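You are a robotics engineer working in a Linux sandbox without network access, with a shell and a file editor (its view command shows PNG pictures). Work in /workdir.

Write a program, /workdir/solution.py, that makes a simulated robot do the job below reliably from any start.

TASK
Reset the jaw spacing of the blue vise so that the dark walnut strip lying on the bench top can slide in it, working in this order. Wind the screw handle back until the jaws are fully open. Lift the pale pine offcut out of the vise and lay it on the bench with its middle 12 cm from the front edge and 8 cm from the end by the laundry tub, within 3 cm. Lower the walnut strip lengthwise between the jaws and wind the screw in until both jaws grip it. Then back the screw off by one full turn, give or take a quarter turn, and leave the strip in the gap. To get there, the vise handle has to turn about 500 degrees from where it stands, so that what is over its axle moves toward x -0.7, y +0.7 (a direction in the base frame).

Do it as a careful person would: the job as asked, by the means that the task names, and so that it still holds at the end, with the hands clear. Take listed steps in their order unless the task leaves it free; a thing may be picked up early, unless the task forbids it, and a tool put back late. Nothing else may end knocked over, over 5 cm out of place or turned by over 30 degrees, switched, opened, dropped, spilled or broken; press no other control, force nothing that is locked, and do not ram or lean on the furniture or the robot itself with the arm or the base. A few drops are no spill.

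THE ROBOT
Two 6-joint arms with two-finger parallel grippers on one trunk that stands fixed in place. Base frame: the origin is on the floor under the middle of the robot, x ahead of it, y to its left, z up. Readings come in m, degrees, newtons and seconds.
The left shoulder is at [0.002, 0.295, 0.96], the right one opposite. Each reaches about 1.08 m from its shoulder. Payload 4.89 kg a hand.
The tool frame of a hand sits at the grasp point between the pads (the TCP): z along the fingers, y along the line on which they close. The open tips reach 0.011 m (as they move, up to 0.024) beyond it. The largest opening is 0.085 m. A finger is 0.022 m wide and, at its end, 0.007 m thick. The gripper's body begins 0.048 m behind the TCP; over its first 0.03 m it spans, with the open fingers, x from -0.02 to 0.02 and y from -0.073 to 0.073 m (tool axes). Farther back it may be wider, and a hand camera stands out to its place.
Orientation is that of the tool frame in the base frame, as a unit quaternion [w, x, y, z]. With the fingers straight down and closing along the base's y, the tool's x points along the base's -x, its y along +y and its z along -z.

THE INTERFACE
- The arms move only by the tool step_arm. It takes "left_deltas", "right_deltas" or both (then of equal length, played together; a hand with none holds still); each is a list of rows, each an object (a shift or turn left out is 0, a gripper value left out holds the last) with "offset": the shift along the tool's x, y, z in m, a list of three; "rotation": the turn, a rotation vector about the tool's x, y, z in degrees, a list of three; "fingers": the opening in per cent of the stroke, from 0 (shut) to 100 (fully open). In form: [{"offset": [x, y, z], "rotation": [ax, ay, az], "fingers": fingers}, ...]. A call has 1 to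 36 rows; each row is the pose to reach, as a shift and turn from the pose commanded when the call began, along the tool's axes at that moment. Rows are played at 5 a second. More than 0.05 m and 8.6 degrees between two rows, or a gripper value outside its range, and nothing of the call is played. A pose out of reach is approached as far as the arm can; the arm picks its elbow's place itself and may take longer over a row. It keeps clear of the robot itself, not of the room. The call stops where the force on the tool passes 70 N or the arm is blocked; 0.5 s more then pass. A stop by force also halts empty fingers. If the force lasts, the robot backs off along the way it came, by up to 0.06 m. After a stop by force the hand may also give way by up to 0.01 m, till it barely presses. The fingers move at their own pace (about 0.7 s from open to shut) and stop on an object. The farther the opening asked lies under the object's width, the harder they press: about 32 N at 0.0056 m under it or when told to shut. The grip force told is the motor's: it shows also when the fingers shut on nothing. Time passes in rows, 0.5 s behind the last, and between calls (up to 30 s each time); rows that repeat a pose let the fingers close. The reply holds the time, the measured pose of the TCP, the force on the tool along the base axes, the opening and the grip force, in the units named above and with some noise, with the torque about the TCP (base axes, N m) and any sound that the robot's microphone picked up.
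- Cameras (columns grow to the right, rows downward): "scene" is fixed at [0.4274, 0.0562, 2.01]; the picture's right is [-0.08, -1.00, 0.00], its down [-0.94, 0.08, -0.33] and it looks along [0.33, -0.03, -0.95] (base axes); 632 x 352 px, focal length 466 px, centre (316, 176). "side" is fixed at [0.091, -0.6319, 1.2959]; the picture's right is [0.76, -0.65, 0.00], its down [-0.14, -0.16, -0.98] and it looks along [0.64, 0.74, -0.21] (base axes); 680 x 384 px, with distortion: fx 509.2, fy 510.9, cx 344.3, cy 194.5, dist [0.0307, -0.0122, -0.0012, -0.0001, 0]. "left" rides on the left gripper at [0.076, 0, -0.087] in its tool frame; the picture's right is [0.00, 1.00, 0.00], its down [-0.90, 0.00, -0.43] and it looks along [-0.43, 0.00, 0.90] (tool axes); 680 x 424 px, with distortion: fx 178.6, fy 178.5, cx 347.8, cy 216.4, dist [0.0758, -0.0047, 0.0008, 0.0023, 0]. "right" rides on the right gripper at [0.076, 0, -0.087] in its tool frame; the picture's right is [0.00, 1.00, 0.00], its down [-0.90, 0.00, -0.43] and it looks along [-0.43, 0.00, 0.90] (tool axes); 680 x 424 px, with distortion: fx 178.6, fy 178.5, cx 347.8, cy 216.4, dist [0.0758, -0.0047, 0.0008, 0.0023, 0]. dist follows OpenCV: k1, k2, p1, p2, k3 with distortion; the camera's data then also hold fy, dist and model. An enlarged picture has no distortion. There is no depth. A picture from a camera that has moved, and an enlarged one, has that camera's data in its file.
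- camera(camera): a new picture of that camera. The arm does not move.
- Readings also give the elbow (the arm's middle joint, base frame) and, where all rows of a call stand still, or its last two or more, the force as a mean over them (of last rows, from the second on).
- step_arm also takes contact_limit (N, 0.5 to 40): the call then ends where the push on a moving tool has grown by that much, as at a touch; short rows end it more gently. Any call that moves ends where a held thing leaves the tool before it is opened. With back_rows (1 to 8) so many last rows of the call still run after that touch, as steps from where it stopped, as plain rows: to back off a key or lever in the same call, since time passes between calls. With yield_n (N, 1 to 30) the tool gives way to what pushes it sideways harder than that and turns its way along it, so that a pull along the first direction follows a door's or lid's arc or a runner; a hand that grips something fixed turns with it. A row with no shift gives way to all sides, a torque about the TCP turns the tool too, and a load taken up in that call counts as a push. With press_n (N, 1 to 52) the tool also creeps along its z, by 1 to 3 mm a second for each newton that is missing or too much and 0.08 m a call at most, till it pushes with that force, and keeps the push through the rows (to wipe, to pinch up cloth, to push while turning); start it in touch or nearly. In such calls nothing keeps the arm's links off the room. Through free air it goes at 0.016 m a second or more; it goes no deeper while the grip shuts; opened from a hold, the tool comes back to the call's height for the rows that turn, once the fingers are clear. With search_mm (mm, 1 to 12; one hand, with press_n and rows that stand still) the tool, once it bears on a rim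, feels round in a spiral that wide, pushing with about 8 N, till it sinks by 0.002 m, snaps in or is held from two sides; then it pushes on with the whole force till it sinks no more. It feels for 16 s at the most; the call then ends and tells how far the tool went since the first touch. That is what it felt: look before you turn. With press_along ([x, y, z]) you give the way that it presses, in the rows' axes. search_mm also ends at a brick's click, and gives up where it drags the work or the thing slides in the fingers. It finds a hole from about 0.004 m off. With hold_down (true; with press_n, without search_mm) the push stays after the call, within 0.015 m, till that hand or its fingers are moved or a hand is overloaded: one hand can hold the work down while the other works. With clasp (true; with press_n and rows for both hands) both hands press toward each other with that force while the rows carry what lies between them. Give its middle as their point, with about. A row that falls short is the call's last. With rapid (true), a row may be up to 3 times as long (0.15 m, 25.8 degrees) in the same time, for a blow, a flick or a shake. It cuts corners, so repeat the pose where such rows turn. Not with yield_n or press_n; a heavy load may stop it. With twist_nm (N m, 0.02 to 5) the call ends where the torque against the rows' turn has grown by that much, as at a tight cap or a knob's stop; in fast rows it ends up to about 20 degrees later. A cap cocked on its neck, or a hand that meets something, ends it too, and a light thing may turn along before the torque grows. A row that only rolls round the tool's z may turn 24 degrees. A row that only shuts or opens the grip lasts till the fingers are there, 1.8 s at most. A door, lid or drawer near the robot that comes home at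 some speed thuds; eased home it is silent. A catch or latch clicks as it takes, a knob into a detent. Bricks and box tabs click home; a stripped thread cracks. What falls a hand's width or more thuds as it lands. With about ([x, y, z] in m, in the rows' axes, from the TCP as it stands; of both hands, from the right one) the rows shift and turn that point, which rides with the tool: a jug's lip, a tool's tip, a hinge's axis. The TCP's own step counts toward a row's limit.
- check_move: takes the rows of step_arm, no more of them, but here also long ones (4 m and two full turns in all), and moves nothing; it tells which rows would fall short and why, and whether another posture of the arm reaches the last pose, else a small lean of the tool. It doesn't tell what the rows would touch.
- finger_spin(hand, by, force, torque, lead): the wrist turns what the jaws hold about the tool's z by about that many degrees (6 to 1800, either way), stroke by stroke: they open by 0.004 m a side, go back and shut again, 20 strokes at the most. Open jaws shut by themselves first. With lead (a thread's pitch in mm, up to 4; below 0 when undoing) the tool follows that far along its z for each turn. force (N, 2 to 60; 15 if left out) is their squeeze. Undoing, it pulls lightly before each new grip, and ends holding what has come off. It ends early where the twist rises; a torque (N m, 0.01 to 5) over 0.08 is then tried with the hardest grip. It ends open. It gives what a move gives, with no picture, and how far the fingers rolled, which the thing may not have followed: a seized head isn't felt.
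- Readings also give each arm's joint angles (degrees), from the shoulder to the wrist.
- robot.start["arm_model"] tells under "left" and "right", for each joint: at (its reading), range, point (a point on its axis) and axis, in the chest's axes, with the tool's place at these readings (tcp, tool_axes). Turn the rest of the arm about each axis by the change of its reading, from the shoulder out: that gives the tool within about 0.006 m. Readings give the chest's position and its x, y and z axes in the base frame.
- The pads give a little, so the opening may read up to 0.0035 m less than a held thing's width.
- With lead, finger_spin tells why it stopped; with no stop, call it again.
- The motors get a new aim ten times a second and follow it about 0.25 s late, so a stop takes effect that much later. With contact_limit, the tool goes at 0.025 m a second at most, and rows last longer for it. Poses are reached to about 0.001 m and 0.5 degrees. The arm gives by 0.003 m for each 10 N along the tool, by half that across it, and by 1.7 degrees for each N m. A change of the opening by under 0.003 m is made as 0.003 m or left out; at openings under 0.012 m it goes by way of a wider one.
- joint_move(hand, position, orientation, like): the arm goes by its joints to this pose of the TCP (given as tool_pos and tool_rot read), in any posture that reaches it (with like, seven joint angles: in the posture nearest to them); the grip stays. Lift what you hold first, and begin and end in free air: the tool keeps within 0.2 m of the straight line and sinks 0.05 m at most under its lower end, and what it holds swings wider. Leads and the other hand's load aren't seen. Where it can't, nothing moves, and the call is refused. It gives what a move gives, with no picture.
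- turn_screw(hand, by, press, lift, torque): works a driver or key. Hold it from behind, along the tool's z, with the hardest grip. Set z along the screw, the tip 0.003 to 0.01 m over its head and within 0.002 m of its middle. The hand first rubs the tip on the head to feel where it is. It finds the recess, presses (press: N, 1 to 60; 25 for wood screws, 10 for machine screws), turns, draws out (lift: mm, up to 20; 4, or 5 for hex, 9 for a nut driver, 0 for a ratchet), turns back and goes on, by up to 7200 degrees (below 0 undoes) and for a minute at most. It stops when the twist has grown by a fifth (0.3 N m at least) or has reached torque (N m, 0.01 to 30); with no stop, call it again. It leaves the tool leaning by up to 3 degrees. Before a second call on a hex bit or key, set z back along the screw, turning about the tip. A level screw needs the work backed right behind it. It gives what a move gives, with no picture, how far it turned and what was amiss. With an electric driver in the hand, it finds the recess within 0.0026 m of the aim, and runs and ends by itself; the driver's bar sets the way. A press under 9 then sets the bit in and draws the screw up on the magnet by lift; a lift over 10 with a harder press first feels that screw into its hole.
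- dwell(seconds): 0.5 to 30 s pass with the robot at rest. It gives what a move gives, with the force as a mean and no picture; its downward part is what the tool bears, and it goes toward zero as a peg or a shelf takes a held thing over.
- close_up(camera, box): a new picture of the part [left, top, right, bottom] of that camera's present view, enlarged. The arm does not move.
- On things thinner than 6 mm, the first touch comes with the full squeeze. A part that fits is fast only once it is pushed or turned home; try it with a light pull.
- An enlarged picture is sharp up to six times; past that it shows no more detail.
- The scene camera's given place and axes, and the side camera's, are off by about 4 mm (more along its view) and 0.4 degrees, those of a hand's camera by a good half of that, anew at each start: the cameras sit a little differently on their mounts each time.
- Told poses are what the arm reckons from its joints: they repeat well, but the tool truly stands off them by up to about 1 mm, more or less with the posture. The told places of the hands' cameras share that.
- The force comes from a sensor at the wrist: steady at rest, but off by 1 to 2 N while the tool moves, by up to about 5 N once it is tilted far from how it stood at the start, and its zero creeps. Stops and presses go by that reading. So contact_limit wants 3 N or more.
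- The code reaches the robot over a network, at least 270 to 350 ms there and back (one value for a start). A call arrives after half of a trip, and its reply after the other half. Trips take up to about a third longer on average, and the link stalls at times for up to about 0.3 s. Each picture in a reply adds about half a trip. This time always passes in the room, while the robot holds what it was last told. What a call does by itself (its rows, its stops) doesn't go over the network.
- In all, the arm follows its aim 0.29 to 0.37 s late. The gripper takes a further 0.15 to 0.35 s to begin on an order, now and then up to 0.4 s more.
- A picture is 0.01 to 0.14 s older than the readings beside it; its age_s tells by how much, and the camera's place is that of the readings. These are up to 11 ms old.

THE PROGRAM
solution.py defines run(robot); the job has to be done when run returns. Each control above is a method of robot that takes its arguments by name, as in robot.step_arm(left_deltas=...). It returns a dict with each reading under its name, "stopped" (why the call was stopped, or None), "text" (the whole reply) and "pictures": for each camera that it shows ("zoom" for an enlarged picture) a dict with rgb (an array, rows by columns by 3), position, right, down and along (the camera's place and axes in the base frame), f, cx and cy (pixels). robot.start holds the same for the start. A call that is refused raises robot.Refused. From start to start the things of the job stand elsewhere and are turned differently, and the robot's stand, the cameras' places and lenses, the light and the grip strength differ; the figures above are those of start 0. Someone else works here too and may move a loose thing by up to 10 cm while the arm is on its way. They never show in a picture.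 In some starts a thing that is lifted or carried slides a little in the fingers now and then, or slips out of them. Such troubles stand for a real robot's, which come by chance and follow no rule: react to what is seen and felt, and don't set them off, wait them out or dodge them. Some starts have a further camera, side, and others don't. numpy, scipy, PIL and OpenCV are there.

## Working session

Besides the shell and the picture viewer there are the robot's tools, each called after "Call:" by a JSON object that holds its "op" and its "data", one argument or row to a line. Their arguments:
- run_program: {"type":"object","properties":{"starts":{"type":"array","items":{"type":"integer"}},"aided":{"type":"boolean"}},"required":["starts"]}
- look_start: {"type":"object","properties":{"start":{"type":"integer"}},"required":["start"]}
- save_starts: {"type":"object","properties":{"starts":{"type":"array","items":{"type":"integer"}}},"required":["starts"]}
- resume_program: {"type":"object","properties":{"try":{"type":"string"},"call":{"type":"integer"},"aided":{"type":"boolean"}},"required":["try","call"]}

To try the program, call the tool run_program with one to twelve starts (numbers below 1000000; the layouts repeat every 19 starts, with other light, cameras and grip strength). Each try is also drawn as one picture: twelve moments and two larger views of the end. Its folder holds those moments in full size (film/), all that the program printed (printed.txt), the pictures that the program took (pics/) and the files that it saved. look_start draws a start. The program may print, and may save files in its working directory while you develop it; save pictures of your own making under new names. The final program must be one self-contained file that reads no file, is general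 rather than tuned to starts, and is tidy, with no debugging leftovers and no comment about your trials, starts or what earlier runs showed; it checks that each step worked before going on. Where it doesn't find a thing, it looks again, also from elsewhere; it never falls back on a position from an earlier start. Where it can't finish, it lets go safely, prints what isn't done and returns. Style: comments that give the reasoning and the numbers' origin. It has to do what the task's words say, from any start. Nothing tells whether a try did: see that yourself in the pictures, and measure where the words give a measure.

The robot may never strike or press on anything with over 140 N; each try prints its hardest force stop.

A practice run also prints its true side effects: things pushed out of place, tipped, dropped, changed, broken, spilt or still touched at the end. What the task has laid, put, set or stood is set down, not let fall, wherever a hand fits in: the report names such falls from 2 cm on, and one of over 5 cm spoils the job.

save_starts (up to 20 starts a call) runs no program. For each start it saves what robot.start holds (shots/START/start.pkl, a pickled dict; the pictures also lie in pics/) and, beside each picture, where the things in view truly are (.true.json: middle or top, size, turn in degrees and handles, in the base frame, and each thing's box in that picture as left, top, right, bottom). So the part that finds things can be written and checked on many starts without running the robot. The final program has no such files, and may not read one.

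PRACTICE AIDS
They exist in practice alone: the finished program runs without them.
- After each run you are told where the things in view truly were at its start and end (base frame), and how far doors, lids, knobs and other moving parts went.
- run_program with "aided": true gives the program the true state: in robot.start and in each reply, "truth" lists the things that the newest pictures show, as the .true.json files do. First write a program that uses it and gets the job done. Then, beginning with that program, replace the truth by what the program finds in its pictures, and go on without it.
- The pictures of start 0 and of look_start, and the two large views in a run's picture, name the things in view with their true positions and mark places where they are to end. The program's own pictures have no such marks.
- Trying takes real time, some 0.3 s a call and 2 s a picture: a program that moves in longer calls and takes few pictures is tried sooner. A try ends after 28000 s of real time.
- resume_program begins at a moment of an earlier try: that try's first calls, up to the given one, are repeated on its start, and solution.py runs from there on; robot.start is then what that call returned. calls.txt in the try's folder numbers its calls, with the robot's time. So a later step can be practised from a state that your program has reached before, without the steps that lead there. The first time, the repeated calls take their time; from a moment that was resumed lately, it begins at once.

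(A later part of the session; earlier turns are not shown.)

Call:
{"op": "run_program", "data": {
  "starts": [14,5,6,7,8,9],
  "aided": true
}}

```text
start 14: the program ran to its end; ended at 396 s after 160 calls; force stops 0; side effects: none; picture: runs/020_start14/film.png
truly, at the start (base frame, m): vise handle middle [0.848, -0.196, 0.96], turned to 499.8 degrees (shut 0.0, open 2820.0); pine offcut middle [0.922, -0.139, 1.03], turned 135.0 degrees; walnut offcut middle [1.052, 0.122, 0.919], turned -37.0 degrees
truly, at the end (base frame, m): vise handle middle [0.853, -0.206, 0.985], turned to 264.6 degrees (shut 0.0, open 2820.0); pine offcut middle [0.864, 0.039, 0.93], turned 75.0 degrees; walnut offcut middle [0.909, -0.134, 1.019], turned -45.0 degrees; vise jaws top [0.919, -0.141, 1.0], turned -45.0 degrees
truly, parts that move: vise handle turns from 0 (shut) to 2820 (open) degrees: 499.8 at the start, -0 to 624.2 on the way, 264.6 at the end; vise jaw slides from 0 (shut) to 47 (open) mm: 8.3 at the start, -0 to 10.4 on the way, 4.4 at the end; second caliper slider slides from 0 (shut) to 130 (open) mm: -0 at the start, -0 to -0 on the way, -0 at the end; third adjustable wrench jaw slides from 0 (shut) to 27 (open) mm: 0 at the start, 0 to 0 on the way, 0 at the end; air filter fan turns from 0 (shut) to 360 (open) degrees: -0 at the start, -0 to -0 on the way, -0 at the end
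0.258 -0.051 h7.9 p-0.0) ERR [  2.4  -0.4  -0.6] [  0.0  -0.0  -0.1] tilt 0 [[0, -0.051, 0.89]] 0.5s
 pick walnut True width 0.0380 grip [-82.7  -0.6  10.0] [  0.3 155.0   0.0]
   [18] held walnut ('[  0.7  -0.0  -0.8] [ -0.0   0.0  -0.0]', '(-0.120 0.241 0.123 h8.0 p0.2) ERR [  2.6  -0.5  -1.0] [ -0.1   0.2  -0.1] tilt 0') [["held", 0.74]]
   [19] held walnut ('[ -1.4  -0.0   1.0] [ -0.0   0.5   0.0]', '(-0.010 -0.026 0.125 h-0.2 p0.3) ERR [  1.0  -0.5   0.1] [  0.2   0.3  -0.2] tilt 0') [["held", 0.73]]
 carry (-0.008 -0.025 0.049 h-0.0 p-0.0) 2.0s
   stop left stopped in row 17 (left hand): the force on the tool changed by as much as was asked; the commanded pose now lies on the row's line, as far along as the tool got
   [20] held walnut ('[ -2.2  -0.0 -25.0] [  0.0  16.3   0.0]', '(-0.010 -0.025 0.024 h-0.1 p16.1) ERR [  0.3  -0.2 -25.7] [  0.2  16.1  -0.1] tilt 0') [["held", 0.74]]
   [21] held walnut ('[ -0.8   0.0  -3.1] [ -0.0   1.8  -0.0]', '(-0.008 -0.025 0.038 h0.1 p1.9) ERR [  6.5  -0.2 -27.1] [ -0.4   1.9   0.1] tilt 16') [["held", 0.7]]
 lower True [  0.7   0.1  -7.5] [ -0.4   0.1   0.2]
 put True
   [22] find pine (-0.167 0.064 -0.040 h-59.9 p-0.0) ERR [  2.0  -0.3  -0.6] [  0.0  -0.0   0.1] tilt 0 [[0, -0.04, 0.78]] 0.6s
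   [22] find walnut (-0.011 -0.025 0.049 h-0.9 p0.0) ERR [  2.1  -1.9  -0.6] [ -0.0   0.0  -0.9] tilt 0 [[0, 0.049, 0.7], [0, 0.099, 0.24], [0, -0.051, 0.39]] 1.4s
== clamp
 take True width 0.0168 force [0.3 2.1 0.2]
   stop right stopped in row 4 (right hand): the force on the tool changed by as much as was asked; the commanded pose now lies on the row's line, as far along as the tool got
   blocked? True -263.6
 wind blocked uvz 0.7507 0.5723 0.9694 h -0.01 gap 38.7 ang -263.6
== back_off
 take True width 0.0168 force [1.  2.7 0.8]
 wind there uvz 0.7507 0.5723 0.9694 h -0.01 gap 44.7 ang 96.2
 knob True 96.2
== review
== lay_pine
   [26] find pine (-0.167 0.064 -0.040 h-59.8 p-0.0) ERR [  1.9  -0.3  -0.6] [  0.0  -0.0   0.2] tilt 0 [[0, -0.04, 0.86]] 0.6s
   [26] find walnut (-0.011 -0.026 0.049 h-0.6 p0.0) ERR [  1.9  -1.3  -0.6] [ -0.0   0.0  -0.6] tilt 0 [[0, 0.049, 0.68], [0, 0.099, 0.29], [0, -0.051, 0.39]] 1.4s
   [27] find pine (-0.167 0.064 -0.040 h-59.9 p-0.0) ERR [  1.8  -0.2  -0.6] [  0.0  -0.0   0.1] tilt 0 [[0, -0.04, 0.83]] 0.6s
   [27] find walnut (-0.011 -0.026 0.049 h-1.0 p-0.0) ERR [  2.3  -2.0  -0.6] [ -0.0  -0.0  -1.0] tilt 0 [[0, 0.049, 0.64], [0, 0.099, 0.21], [0, -0.051, 0.34]] 1.4s
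== stand_down

start 5: the program ran to its end; ended at 443 s after 170 calls; force stops 0; side effects: none; picture: runs/020_start5/film.png
truly, at the start (base frame, m): vise handle middle [0.813, -0.161, 0.96], turned to 499.8 degrees (shut 0.0, open 2820.0); pine offcut middle [0.887, -0.103, 1.03], turned 135.0 degrees; machine bench front top [1.86, -0.969, 0.9], turned 135.0 degrees; walnut offcut middle [1.034, 0.209, 0.919], turned -129.0 degrees
truly, at the end (base frame, m): vise handle middle [0.817, -0.171, 0.985], turned to 265.3 degrees (shut 0.0, open 2820.0); pine offcut middle [0.828, 0.076, 0.93], turned 75.0 degrees; machine bench front top [1.86, -0.969, 0.9], turned 135.0 degrees; walnut offcut middle [0.879, -0.103, 1.019], turned 135.0 degrees; vise jaws top [0.884, -0.106, 1.0], turned -45.0 degrees
truly, parts that move: vise handle turns from 0 (shut) to 2820 (open) degrees: 499.8 at the start, -0 to 624.4 on the way, 265.3 at the end; vise jaw slides from 0 (shut) to 47 (open) mm: 8.3 at the start, -0 to 10.4 on the way, 4.4 at the end; second caliper slider slides from 0 (shut) to 130 (open) mm: -0 at the start, -0 to -0 on the way, -0 at the end; third adjustable wrench jaw slides from 0 (shut) to 27 (open) mm: 0 at the start, 0 to 0 on the way, 0 at the end; air filter fan turns from 0 (shut) to 360 (open) degrees: -0 at the start, -0 to -0 on the way, -0 at the end; air filter speed dial turns from 0 (shut) to 120 (open) degrees: -0 at the start, -0 to -0 on the way, -0 at the end
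0.168 0.066 -0.040 h-60.0 p-0.0) ERR [  0.5  -0.8  -1.6] [ -0.0  -0.0   0.1] tilt 0 [[0, -0.04, 0.76]] 0.7s
   [18] find walnut (-0.089 0.304 -0.051 h-95.2 p-0.0) ERR [  0.1   0.8  -1.6] [ -0.0  -0.0  -0.1] tilt 0 [[0, -0.051, 0.94]] 0.5s
   [19] find walnut (-0.090 0.304 -0.051 h-95.0 p-0.0) ERR [ -0.6  -0.0  -1.6] [ -0.0  -0.0   0.1] tilt 0 [[0, -0.051, 0.91]] 0.5s
   [20] find walnut (-0.090 0.305 -0.051 h-94.9 p0.0) ERR [ -1.0  -0.3  -1.6] [ -0.0   0.0   0.2] tilt 0 [[0, -0.051, 0.91]] 0.5s
 pick walnut True width 0.0380 grip [ 87.1   0.9  10.0] [-166.2  -0.0  68.8]
   [21] held walnut ('[  0.0   0.0 -13.1] [ -0.0  -8.0   0.0]', '(-0.119 0.291 0.110 h-95.1 p-8.3) ERR [ -1.4   0.5 -14.4] [ -0.2  -8.3  -0.1] tilt 0') [["held", 0.89]]
   [22] held walnut ('[ -0.5  -0.0   1.9] [  0.0   1.3   0.0]', '(-0.004 -0.024 0.127 h-179.8 p1.7) ERR [ -4.3   0.6 -12.6] [  0.2   1.7   0.2] tilt 9') [["held", 0.87]]
 carry (-0.004 -0.024 0.049 h180.0 p-0.0) 2.1s
   [23] held walnut ('[  0.2  -0.0  -3.6] [ -0.0  -2.2   0.0]', '(-0.004 -0.025 0.037 h179.6 p-2.4) ERR [ -3.4   0.5 -18.4] [ -0.3  -2.4  -0.3] tilt 8') [["held", 0.79]]
 lower True [ -0.3   0.5  -8.2] [ -0.3  -0.2  -0.4]
 put True
   [24] find pine (-0.168 0.066 -0.040 h-60.0 p-0.0) ERR [  0.7  -0.7  -1.6] [  0.0  -0.0   0.1] tilt 0 [[0, -0.04, 0.71]] 0.6s
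   [24] find walnut (-0.005 -0.024 0.049 h179.2 p-0.0) ERR [  0.0   0.6  -1.6] [  0.0  -0.0  -0.7] tilt 0 [[0, 0.049, 0.86]] 0.5s
== clamp
 take True width 0.0168 force [ 5.6 -2.8 -3.1]
   stop right stopped in row 4 (right hand): the force on the tool changed by as much as was asked; the commanded pose now lies on the row's line, as far along as the tool got
   blocked? True -264.9
 wind blocked uvz 0.6995 0.5724 0.9684 h 0.09 gap 38.4 ang -264.9
== back_off
 take True width 0.0168 force [ 5.4 -2.4 -3.1]
 wind there uvz 0.6995 0.5724 0.9684 h 0.09 gap 44.4 ang 94.1
 knob True 94.1
== review
== lay_pine
   [28] find pine (-0.168 0.066 -0.040 h-60.1 p-0.0) ERR [  0.7  -0.8  -1.6] [ -0.0  -0.0  -0.0] tilt 0 [[0, -0.04, 0.73]] 0.7s
   [28] find walnut (-0.005 -0.024 0.049 h179.5 p-0.0) ERR [  0.2   0.8  -1.6] [  0.0  -0.0  -0.4] tilt 0 [[0, 0.049, 0.71]] 0.5s
   [29] find pine (-0.168 0.066 -0.040 h-60.1 p-0.0) ERR [  0.8  -0.8  -1.6] [ -0.0  -0.0   0.0] tilt 0 [[0, -0.04, 0.73]] 0.7s
   [29] find walnut (-0.005 -0.025 0.049 h179.1 p-0.0) ERR [ -0.1   1.4  -1.6] [  0.0  -0.0  -0.8] tilt 0 [[0, 0.049, 0.7], [0, 0.099, 0.21], [0, -0.051, 0.46]] 1.5s
== stand_down

start 6: the program ran to its end; ended at 385 s after 158 calls; force stops 0; side effects: none; picture: runs/020_start6/film.png
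truly, at the start (base frame, m): vise handle middle [0.813, -0.161, 0.96], turned to 499.8 degrees (shut 0.0, open 2820.0); pine offcut middle [0.887, -0.103, 1.03], turned 135.0 degrees; walnut offcut middle [1.049, 0.167, 0.919], turned 166.0 degrees
truly, at the end (base frame, m): vise handle middle [0.817, -0.171, 0.985], turned to 264.1 degrees (shut 0.0, open 2820.0); pine offcut middle [0.829, 0.078, 0.93], turned 75.0 degrees; walnut offcut middle [0.882, -0.106, 1.019], turned 135.0 degrees; vise jaws top [0.884, -0.106, 1.0], turned -45.0 degrees
truly, parts that move: vise handle turns from 0 (shut) to 2820 (open) degrees: 499.8 at the start, -0 to 623.9 on the way, 264.1 at the end; vise jaw slides from 0 (shut) to 47 (open) mm: 8.3 at the start, 0 to 10.4 on the way, 4.4 at the end; second caliper slider slides from 0 (shut) to 130 (open) mm: -0 at the start, -0 to -0 on the way, -0 at the end; air filter fan turns from 0 (shut) to 360 (open) degrees: -0 at the start, -0 to -0 on the way, -0 at the end; third adjustable wrench jaw slides from 0 (shut) to 27 (open) mm: 0 at the start, 0 to 0 on the way, 0 at the end
1] tilt 0 [[0, -0.051, 0.93]] 0.5s
   [16] find walnut (-0.075 0.288 -0.051 h30.9 p0.0) ERR [  1.8   0.6  -0.8] [  0.0   0.0   0.0] tilt 0 [[0, -0.051, 0.92]] 0.5s
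   [17] find walnut (-0.074 0.288 -0.051 h30.9 p0.0) ERR [  2.2   0.4  -0.8] [  0.0   0.0  -0.0] tilt 0 [[0, -0.051, 0.89]] 0.5s
 pick walnut True width 0.0381 grip [-88.8   1.1  10.0] [  0.3 165.0   0.2]
   [18] held walnut ('[  1.2  -0.0  -1.6] [  0.0   0.9  -0.0]', '(-0.114 0.264 0.122 h31.0 p1.2) ERR [  3.2   0.7  -2.9] [ -0.1   1.2   0.1] tilt 0') [["held", 0.94]]
   [19] held walnut ('[  0.8   0.0   0.3] [  0.0  -0.2  -0.0]', '(0.002 -0.023 0.125 h0.4 p-0.7) ERR [  2.8   1.0  -0.0] [  0.3  -0.7   0.6] tilt 1') [["held", 0.87]]
 carry (0.000 -0.025 0.049 h0.0 p-0.0) 1.9s
   stop left stopped in row 17 (left hand): the force on the tool changed by as much as was asked; the commanded pose now lies on the row's line, as far along as the tool got
   [20] held walnut ('[ -0.3   0.0  -1.4] [ -0.0   1.9   0.0]', '(-0.000 -0.025 0.048 h-0.1 p1.9) ERR [  1.4   0.1  -2.1] [ -0.3   1.9   0.0] tilt 0') [["held", 0.7]]
 lower True [  0.2  -0.1   0.2] [ -0.3  -0.1  -0.1]
 put True
   [21] find pine (-0.169 0.067 -0.040 h-60.3 p-0.0) ERR [  0.6  -1.0  -0.8] [ -0.0  -0.0  -0.2] tilt 0 [[0, -0.04, 0.71]] 0.6s
   [21] find walnut (-0.002 -0.025 0.049 h-0.7 p0.0) ERR [ -0.2  -0.2  -0.8] [ -0.0   0.0  -0.6] tilt 0 [[0, 0.049, 0.75]] 0.5s
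== clamp
 take True width 0.0167 force [-4.3 -0.9  3.6]
   stop right stopped in row 4 (right hand): the force on the tool changed by as much as was asked; the commanded pose now lies on the row's line, as far along as the tool got
   blocked? True -263.6
 wind blocked uvz 0.7000 0.5735 0.9692 h 0.12 gap 38.8 ang -263.6
== back_off
 take True width 0.0165 force [-3.4 -0.3  1.6]
 wind there uvz 0.7000 0.5735 0.9692 h 0.12 gap 44.8 ang 96.2
 knob True 96.2
== review
== lay_pine
   [25] find pine (-0.169 0.067 -0.040 h-60.3 p-0.0) ERR [  0.6  -1.0  -0.8] [  0.0  -0.0  -0.2] tilt 0 [[0, -0.04, 0.69], [0, 0.06, 0.0], [0, 0.11, 0.0], [90, -0.051, 0.36], [90, 0.049, 0.0], [90, 0.099, 0.0]] 1.2s
   [25] find walnut (-0.002 -0.025 0.049 h0.3 p0.0) ERR [ -0.3  -0.3  -0.8] [ -0.0   0.0   0.4] tilt 0 [[0, 0.049, 0.71]] 0.4s
   [26] find pine (-0.169 0.067 -0.040 h-60.3 p-0.0) ERR [  0.6  -0.9  -0.8] [  0.0  -0.0  -0.2] tilt 0 [[0, -0.04, 0.75]] 0.6s
   [26] find walnut (-0.002 -0.025 0.049 h-0.5 p0.0) ERR [ -0.1  -0.2  -0.8] [ -0.0   0.0  -0.4] tilt 0 [[0, 0.049, 0.7]] 0.4s
== stand_down

start 7: the program ran to its end; ended at 1049 s after 262 calls; force stops 0; side effects: none; picture: runs/020_start7/film.png
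truly, at the start (base frame, m): vise handle middle [0.813, -0.161, 0.96], turned to 499.8 degrees (shut 0.0, open 2820.0); pine offcut middle [0.887, -0.103, 1.03], turned 135.0 degrees; machine bench front top [1.86, -0.969, 0.9], turned 135.0 degrees; walnut offcut middle [1.029, 0.118, 0.919], turned -43.0 degrees
truly, at the end (base frame, m): vise handle middle [0.817, -0.171, 0.985], turned to 265.7 degrees (shut 0.0, open 2820.0); pine offcut middle [0.889, 0.124, 0.93], turned 75.0 degrees; machine bench front top [1.86, -0.969, 0.9], turned 135.0 degrees; walnut offcut middle [0.881, -0.105, 1.019], turned -45.0 degrees; vise jaws top [0.884, -0.106, 1.0], turned -45.0 degrees
truly, parts that move: vise handle turns from 0 (shut) to 2820 (open) degrees: 499.8 at the start, -0 to 624.7 on the way, 265.7 at the end; vise jaw slides from 0 (shut) to 47 (open) mm: 8.3 at the start, 0 to 10.4 on the way, 4.4 at the end; second caliper slider slides from 0 (shut) to 130 (open) mm: -0 at the start, -0 to -0 on the way, -0 at the end; third adjustable wrench jaw slides from 0 (shut) to 27 (open) mm: 0 at the start, 0 to 0 on the way, 0 at the end; air filter fan turns from 0 (shut) to 360 (open) degrees: -0 at the start, -0 to -0 on the way, -0 at the end
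7], [0, -0.051, 0.45]] 1.7s
   [51] find pine (-0.150 0.126 -0.040 h-60.3 p-0.0) ERR [ 18.5  -0.5  -1.4] [ -0.0  -0.0  -0.4] tilt 0 [[0, -0.04, 0.75]] 0.9s
 pick pine False width 0.0624 grip [ 20.7  -1.0   8.0] [  0.4 140.0  -0.2]
   [52] find pine (-0.160 0.143 -0.040 h-60.7 p-0.0) ERR [ -1.2  -1.2  -1.4] [  0.0  -0.0  -0.8] tilt 0 [[0, -0.04, 0.77]] 0.7s
   [52] find walnut (-0.003 -0.026 0.049 h-0.3 p0.0) ERR [ -0.9  -1.0  -1.4] [ -0.0   0.0  -0.4] tilt 0 [[0, 0.049, 0.69], [0, 0.099, 0.16], [0, -0.051, 0.47]] 1.4s
   [53] find pine (-0.151 0.128 -0.040 h-60.2 p-0.0) ERR [ 16.2  -0.7  -1.4] [ -0.0  -0.0  -0.3] tilt 0 [[0, -0.04, 0.73]] 0.9s
 pick pine False width 0.0624 grip [ 22.7  -0.9   8.0] [  0.6 140.0  -0.2]
   [54] find pine (-0.160 0.142 -0.040 h-60.6 p0.0) ERR [ -0.4  -1.1  -1.4] [  0.0   0.0  -0.8] tilt 0 [[0, -0.04, 0.74]] 0.7s
   [54] find walnut (-0.003 -0.026 0.049 h-0.3 p0.0) ERR [ -1.0  -1.0  -1.4] [ -0.0   0.0  -0.4] tilt 0 [[0, 0.049, 0.72]] 0.5s
   [55] find pine (-0.151 0.127 -0.040 h-60.2 p-0.0) ERR [ 17.6  -1.0  -1.4] [ -0.0  -0.0  -0.3] tilt 0 [[0, -0.04, 0.63], [0, 0.06, 0.0], [0, 0.11, 0.0], [90, -0.051, 0.36], [90, 0.049, 0.0], [90, 0.099, 0.0]] 1.8s
 pick pine False width 0.0624 grip [ 22.0  -0.6   8.0] [  0.5 140.0  -0.2]
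   [56] find pine (-0.160 0.143 -0.040 h-60.7 p-0.0) ERR [ -1.1  -1.2  -1.4] [  0.0  -0.0  -0.8] tilt 0 [[0, -0.04, 0.74]] 0.7s
   [56] find walnut (-0.003 -0.026 0.049 h-0.2 p0.0) ERR [ -1.1  -1.1  -1.4] [ -0.0   0.0  -0.4] tilt 0 [[0, 0.049, 0.68], [0, 0.099, 0.22], [0, -0.051, 0.46]] 1.5s
   [57] find pine (-0.159 0.143 -0.040 h-60.7 p0.0) ERR [ -0.7  -0.6  -1.4] [ -0.0   0.0  -0.8] tilt 0 [[0, -0.04, 0.72]] 0.9s
   [58] find pine (-0.159 0.143 -0.040 h-60.8 p0.0) ERR [ -0.5  -0.2  -1.4] [ -0.0   0.0  -0.9] tilt 0 [[0, -0.04, 0.77]] 0.9s
 pick pine False width 0.0624 grip [ 39.4  -0.9   8.0] [-169.1  -0.2 -61.6]
   [59] find pine (-0.159 0.143 -0.040 h-60.6 p-0.0) ERR [ -1.0  -0.5  -1.4] [ -0.0  -0.0  -0.7] tilt 0 [[0, -0.04, 0.81]] 0.7s
   [59] find walnut (-0.003 -0.026 0.049 h-0.1 p0.0) ERR [ -1.0  -1.1  -1.4] [ -0.0   0.0  -0.3] tilt 0 [[0, 0.049, 0.67], [0, 0.099, 0.17], [0, -0.051, 0.46]] 1.4s
   [60] find pine (-0.151 0.130 -0.040 h-60.3 p-0.0) ERR [ 14.2  -0.1  -1.4] [ -0.0  -0.0  -0.4] tilt 0 [[0, -0.04, 0.78]] 0.9s
 pick pine False width 0.0624 grip [ 24.9  -0.7   8.0] [  0.4 140.0  -0.1]
Stopped: the pine offcut does not get to its place. Not done: see that all is still in place.
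== stand_down

start 8: the program ran to its end; ended at 388 s after 160 calls; force stops 0; side effects: none; picture: runs/020_start8/film.png
truly, at the start (base frame, m): vise handle middle [0.813, -0.161, 0.96], turned to 499.8 degrees (shut 0.0, open 2820.0); pine offcut middle [0.887, -0.103, 1.03], turned 135.0 degrees; machine bench front top [1.86, -0.969, 0.9], turned 135.0 degrees; walnut offcut middle [1.025, 0.224, 0.919], turned -49.0 degrees
truly, at the end (base frame, m): vise handle middle [0.817, -0.171, 0.985], turned to 265.5 degrees (shut 0.0, open 2820.0); pine offcut middle [0.828, 0.077, 0.93], turned 75.0 degrees; machine bench front top [1.86, -0.969, 0.9], turned 135.0 degrees; walnut offcut middle [0.88, -0.105, 1.019], turned -45.0 degrees; vise jaws top [0.884, -0.106, 1.0], turned -45.0 degrees
truly, parts that move: vise handle turns from 0 (shut) to 2820 (open) degrees: 499.8 at the start, -0 to 624.6 on the way, 265.5 at the end; vise jaw slides from 0 (shut) to 47 (open) mm: 8.3 at the start, -0 to 10.4 on the way, 4.4 at the end; second caliper slider slides from 0 (shut) to 130 (open) mm: -0 at the start, -0 to -0 on the way, -0 at the end; air filter fan turns from 0 (shut) to 360 (open) degrees: -0 at the start, -0 to -0 on the way, -0 at the end; third adjustable wrench jaw slides from 0 (shut) to 27 (open) mm: 0 at the start, 0 to 0 on the way, 0 at the end
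-0.170 0.067 -0.040 h-60.5 p-0.0) ERR [ -1.1  -1.8  -0.8] [  0.0  -0.0  -0.3] tilt 0 [[0, -0.04, 0.72]] 0.7s
   [14] find walnut (-0.134 0.312 -0.051 h-3.5 p0.0) ERR [ -2.0   1.8  -0.8] [  0.0   0.0   0.7] tilt 0 [[0, -0.051, 0.93]] 0.5s
== seat_walnut
   [15] find pine (-0.170 0.067 -0.040 h-60.5 p0.0) ERR [ -0.9  -2.0  -0.8] [  0.0   0.0  -0.4] tilt 0 [[0, -0.04, 0.74]] 0.7s
   [15] find walnut (-0.134 0.312 -0.051 h-3.8 p0.0) ERR [ -2.4   2.0  -0.8] [  0.0   0.0   0.4] tilt 0 [[0, -0.051, 0.93]] 0.5s
   [16] find walnut (-0.133 0.310 -0.051 h-3.5 p-0.0) ERR [ -1.6  -0.3  -0.8] [  0.0  -0.0   0.7] tilt 0 [[0, -0.051, 0.83]] 0.5s
   [17] find walnut (-0.134 0.309 -0.051 h-3.7 p-0.0) ERR [ -1.9  -0.8  -0.8] [  0.0  -0.0   0.4] tilt 0 [[0, -0.051, 0.9]] 0.5s
 pick walnut True width 0.0379 grip [-80.5   2.8  10.0] [-178.2   0.4 -23.5]
   [18] held walnut ('[  1.0  -0.0   1.5] [  0.0  -0.0  -0.0]', '(-0.169 0.281 0.124 h-3.5 p0.3) ERR [ -0.2   0.3   0.6] [ -0.2   0.3  -0.4] tilt 0') [["held", 0.93]]
   [19] held walnut ('[  0.8  -0.0   1.5] [  0.0   0.2  -0.0]', '(-0.004 -0.026 0.125 h-0.3 p0.0) ERR [ -1.2  -0.1   0.7] [  0.0   0.0  -0.2] tilt 0') [["held", 0.81]]
 carry (-0.004 -0.025 0.049 h0.0 p-0.0) 2.0s
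   stop left stopped in row 17 (left hand): the force on the tool changed by as much as was asked; the commanded pose now lies on the row's line, as far along as the tool got
   [20] held walnut ('[  1.1  -0.0   1.3] [ -0.0   0.1  -0.0]', '(-0.003 -0.024 0.050 h0.2 p0.2) ERR [ -0.6  -0.4   0.3] [ -0.0   0.2   0.3] tilt 0') [["held", 0.76]]
 lower True [ -0.2   0.4  -0.2] [ -0.0   0.1   0.2]
 put True
   [21] find pine (-0.170 0.067 -0.040 h-60.5 p-0.0) ERR [ -0.8  -1.9  -0.8] [  0.0  -0.0  -0.4] tilt 0 [[0, -0.04, 0.71]] 0.6s
   [21] find walnut (-0.003 -0.025 0.049 h0.6 p-0.0) ERR [ -0.3  -0.6  -0.8] [ -0.0  -0.0   0.7] tilt 0 [[0, 0.049, 0.87]] 0.5s
== clamp
 take True width 0.0163 force [-3.5 -5.   2.3]
   stop right stopped in row 4 (right hand): the force on the tool changed by as much as was asked; the commanded pose now lies on the row's line, as far along as the tool got
   blocked? True -265.0
 wind blocked uvz 0.6988 0.5733 0.9692 h 0.13 gap 39.1 ang -265.0
== back_off
 take True width 0.0163 force [-4.1 -4.   1.4]
 wind there uvz 0.6988 0.5733 0.9692 h 0.13 gap 45.1 ang 94.5
 knob False 94.5
 knob False 94.5
Stopped: the handle's knob is nowhere to be seen. Not done: back the screw off by one turn; see that all is still in place.
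== stand_down

start 9: the program ran to its end; ended at 402 s after 162 calls; force stops 0; side effects: none; picture: runs/020_start9/film.png
truly, at the start (base frame, m): vise handle middle [0.813, -0.161, 0.96], turned to 499.8 degrees (shut 0.0, open 2820.0); pine offcut middle [0.887, -0.103, 1.03], turned 135.0 degrees; walnut offcut middle [1.063, 0.155, 0.919], turned -67.0 degrees
truly, at the end (base frame, m): vise handle middle [0.817, -0.171, 0.985], turned to 265.4 degrees (shut 0.0, open 2820.0); pine offcut middle [0.825, 0.064, 0.93], turned 75.0 degrees; walnut offcut middle [0.873, -0.098, 1.019], turned -45.0 degrees; vise jaws top [0.884, -0.106, 1.0], turned -45.0 degrees
truly, parts that move: vise handle turns from 0 (shut) to 2820 (open) degrees: 499.8 at the start, -0 to 624.6 on the way, 265.4 at the end; vise jaw slides from 0 (shut) to 47 (open) mm: 8.3 at the start, -0 to 10.4 on the way, 4.4 at the end; second caliper slider slides from 0 (shut) to 130 (open) mm: -0 at the start, -0 to -0 on the way, -0 at the end; air filter fan turns from 0 (shut) to 360 (open) degrees: -0 at the start, -0 to -0 on the way, -0 at the end; third adjustable wrench jaw slides from 0 (shut) to 27 (open) mm: 0 at the start, 0 to 0 on the way, 0 at the end; air filter speed dial turns from 0 (shut) to 120 (open) degrees: -0 at the start, -0 to -0 on the way, -0 at the end
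] find walnut (-0.056 0.287 -0.051 h-21.5 p0.0) ERR [  2.3  -0.2  -1.5] [ -0.0   0.0   0.5] tilt 0 [[0, -0.051, 0.9]] 0.6s
 pick walnut True width 0.0381 grip [-81.8   2.6  10.0] [151.8   0.2  96.7]
   [20] held walnut ('[ -1.9   0.0   0.4] [  0.0  -0.2   0.0]', '(-0.066 0.284 0.124 h-21.3 p-0.6) ERR [ -0.3   0.1  -1.0] [ -0.0  -0.6   0.7] tilt 0') [["held", 0.85]]
   [21] held walnut ('[ -1.5   0.0  -0.2] [  0.0  -0.2  -0.0]', '(-0.013 -0.024 0.124 h0.3 p0.1) ERR [  0.6   0.4  -1.7] [  0.1   0.1   0.2] tilt 1') [["held", 0.9]]
 carry (-0.012 -0.025 0.049 h-0.0 p-0.0) 2.1s
   stop left stopped in row 17 (left hand): the force on the tool changed by as much as was asked; the commanded pose now lies on the row's line, as far along as the tool got
   [22] held walnut ('[ -1.4  -0.0  -0.6] [ -0.0  -0.8  -0.0]', '(-0.013 -0.025 0.049 h0.1 p-1.4) ERR [  0.6   0.0  -1.9] [ -0.0  -1.4   0.1] tilt 0') [["held", 0.86]]
 lower True [  0.1  -0.1   0.2] [ -0.1  -0.4   0.1]
 put True
   [23] find pine (-0.165 0.060 -0.040 h-60.1 p-0.0) ERR [ -4.9  -0.0  -1.5] [  0.0  -0.0  -0.1] tilt 0 [[0, -0.04, 0.6], [0, 0.06, 0.0], [0, 0.11, 0.0], [90, -0.051, 0.36], [90, 0.049, 0.0], [90, 0.099, 0.0]] 1.4s
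   [23] find walnut (-0.013 -0.026 0.049 h0.3 p-0.0) ERR [  0.9  -0.6  -1.5] [ -0.0  -0.0   0.2] tilt 0 [[0, 0.049, 0.89]] 0.6s
== clamp
 take True width 0.0167 force [-1.1 -1.4 -0.8]
   stop right stopped in row 4 (right hand): the force on the tool changed by as much as was asked; the commanded pose now lies on the row's line, as far along as the tool got
   blocked? True -264.6
 wind blocked uvz 0.7005 0.5730 0.9685 h -0.01 gap 39.1 ang -264.6
== back_off
 take True width 0.0164 force [-2.4 -1.  -1.1]
 wind there uvz 0.7005 0.5730 0.9685 h -0.01 gap 45.1 ang 94.8
 knob True 94.8
== review
== lay_pine
   [27] find pine (-0.165 0.060 -0.040 h-60.2 p-0.0) ERR [ -5.1   0.1  -1.5] [  0.0  -0.0  -0.2] tilt 0 [[0, -0.04, 0.62], [0, 0.06, 0.0], [0, 0.11, 0.0], [90, -0.051, 0.35], [90, 0.049, 0.0], [90, 0.099, 0.0]] 1.4s
   [27] find walnut (-0.013 -0.025 0.049 h-0.4 p0.0) ERR [  1.1  -0.5  -1.5] [ -0.0   0.0  -0.5] tilt 0 [[0, 0.049, 0.63], [0, 0.099, 0.21], [0, -0.051, 0.37]] 1.8s
   [28] find pine (-0.162 0.055 -0.040 h-60.1 p-0.0) ERR [  0.3   0.1  -1.5] [  0.0  -0.0  -0.1] tilt 0 [[0, -0.04, 0.72]] 0.7s
   [28] find walnut (-0.013 -0.025 0.049 h-0.3 p-0.0) ERR [  1.1  -0.2  -1.5] [ -0.0  -0.0  -0.3] tilt 0 [[0, 0.049, 0.65], [0, 0.099, 0.21], [0, -0.051, 0.36]] 1.8s
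== stand_down
```

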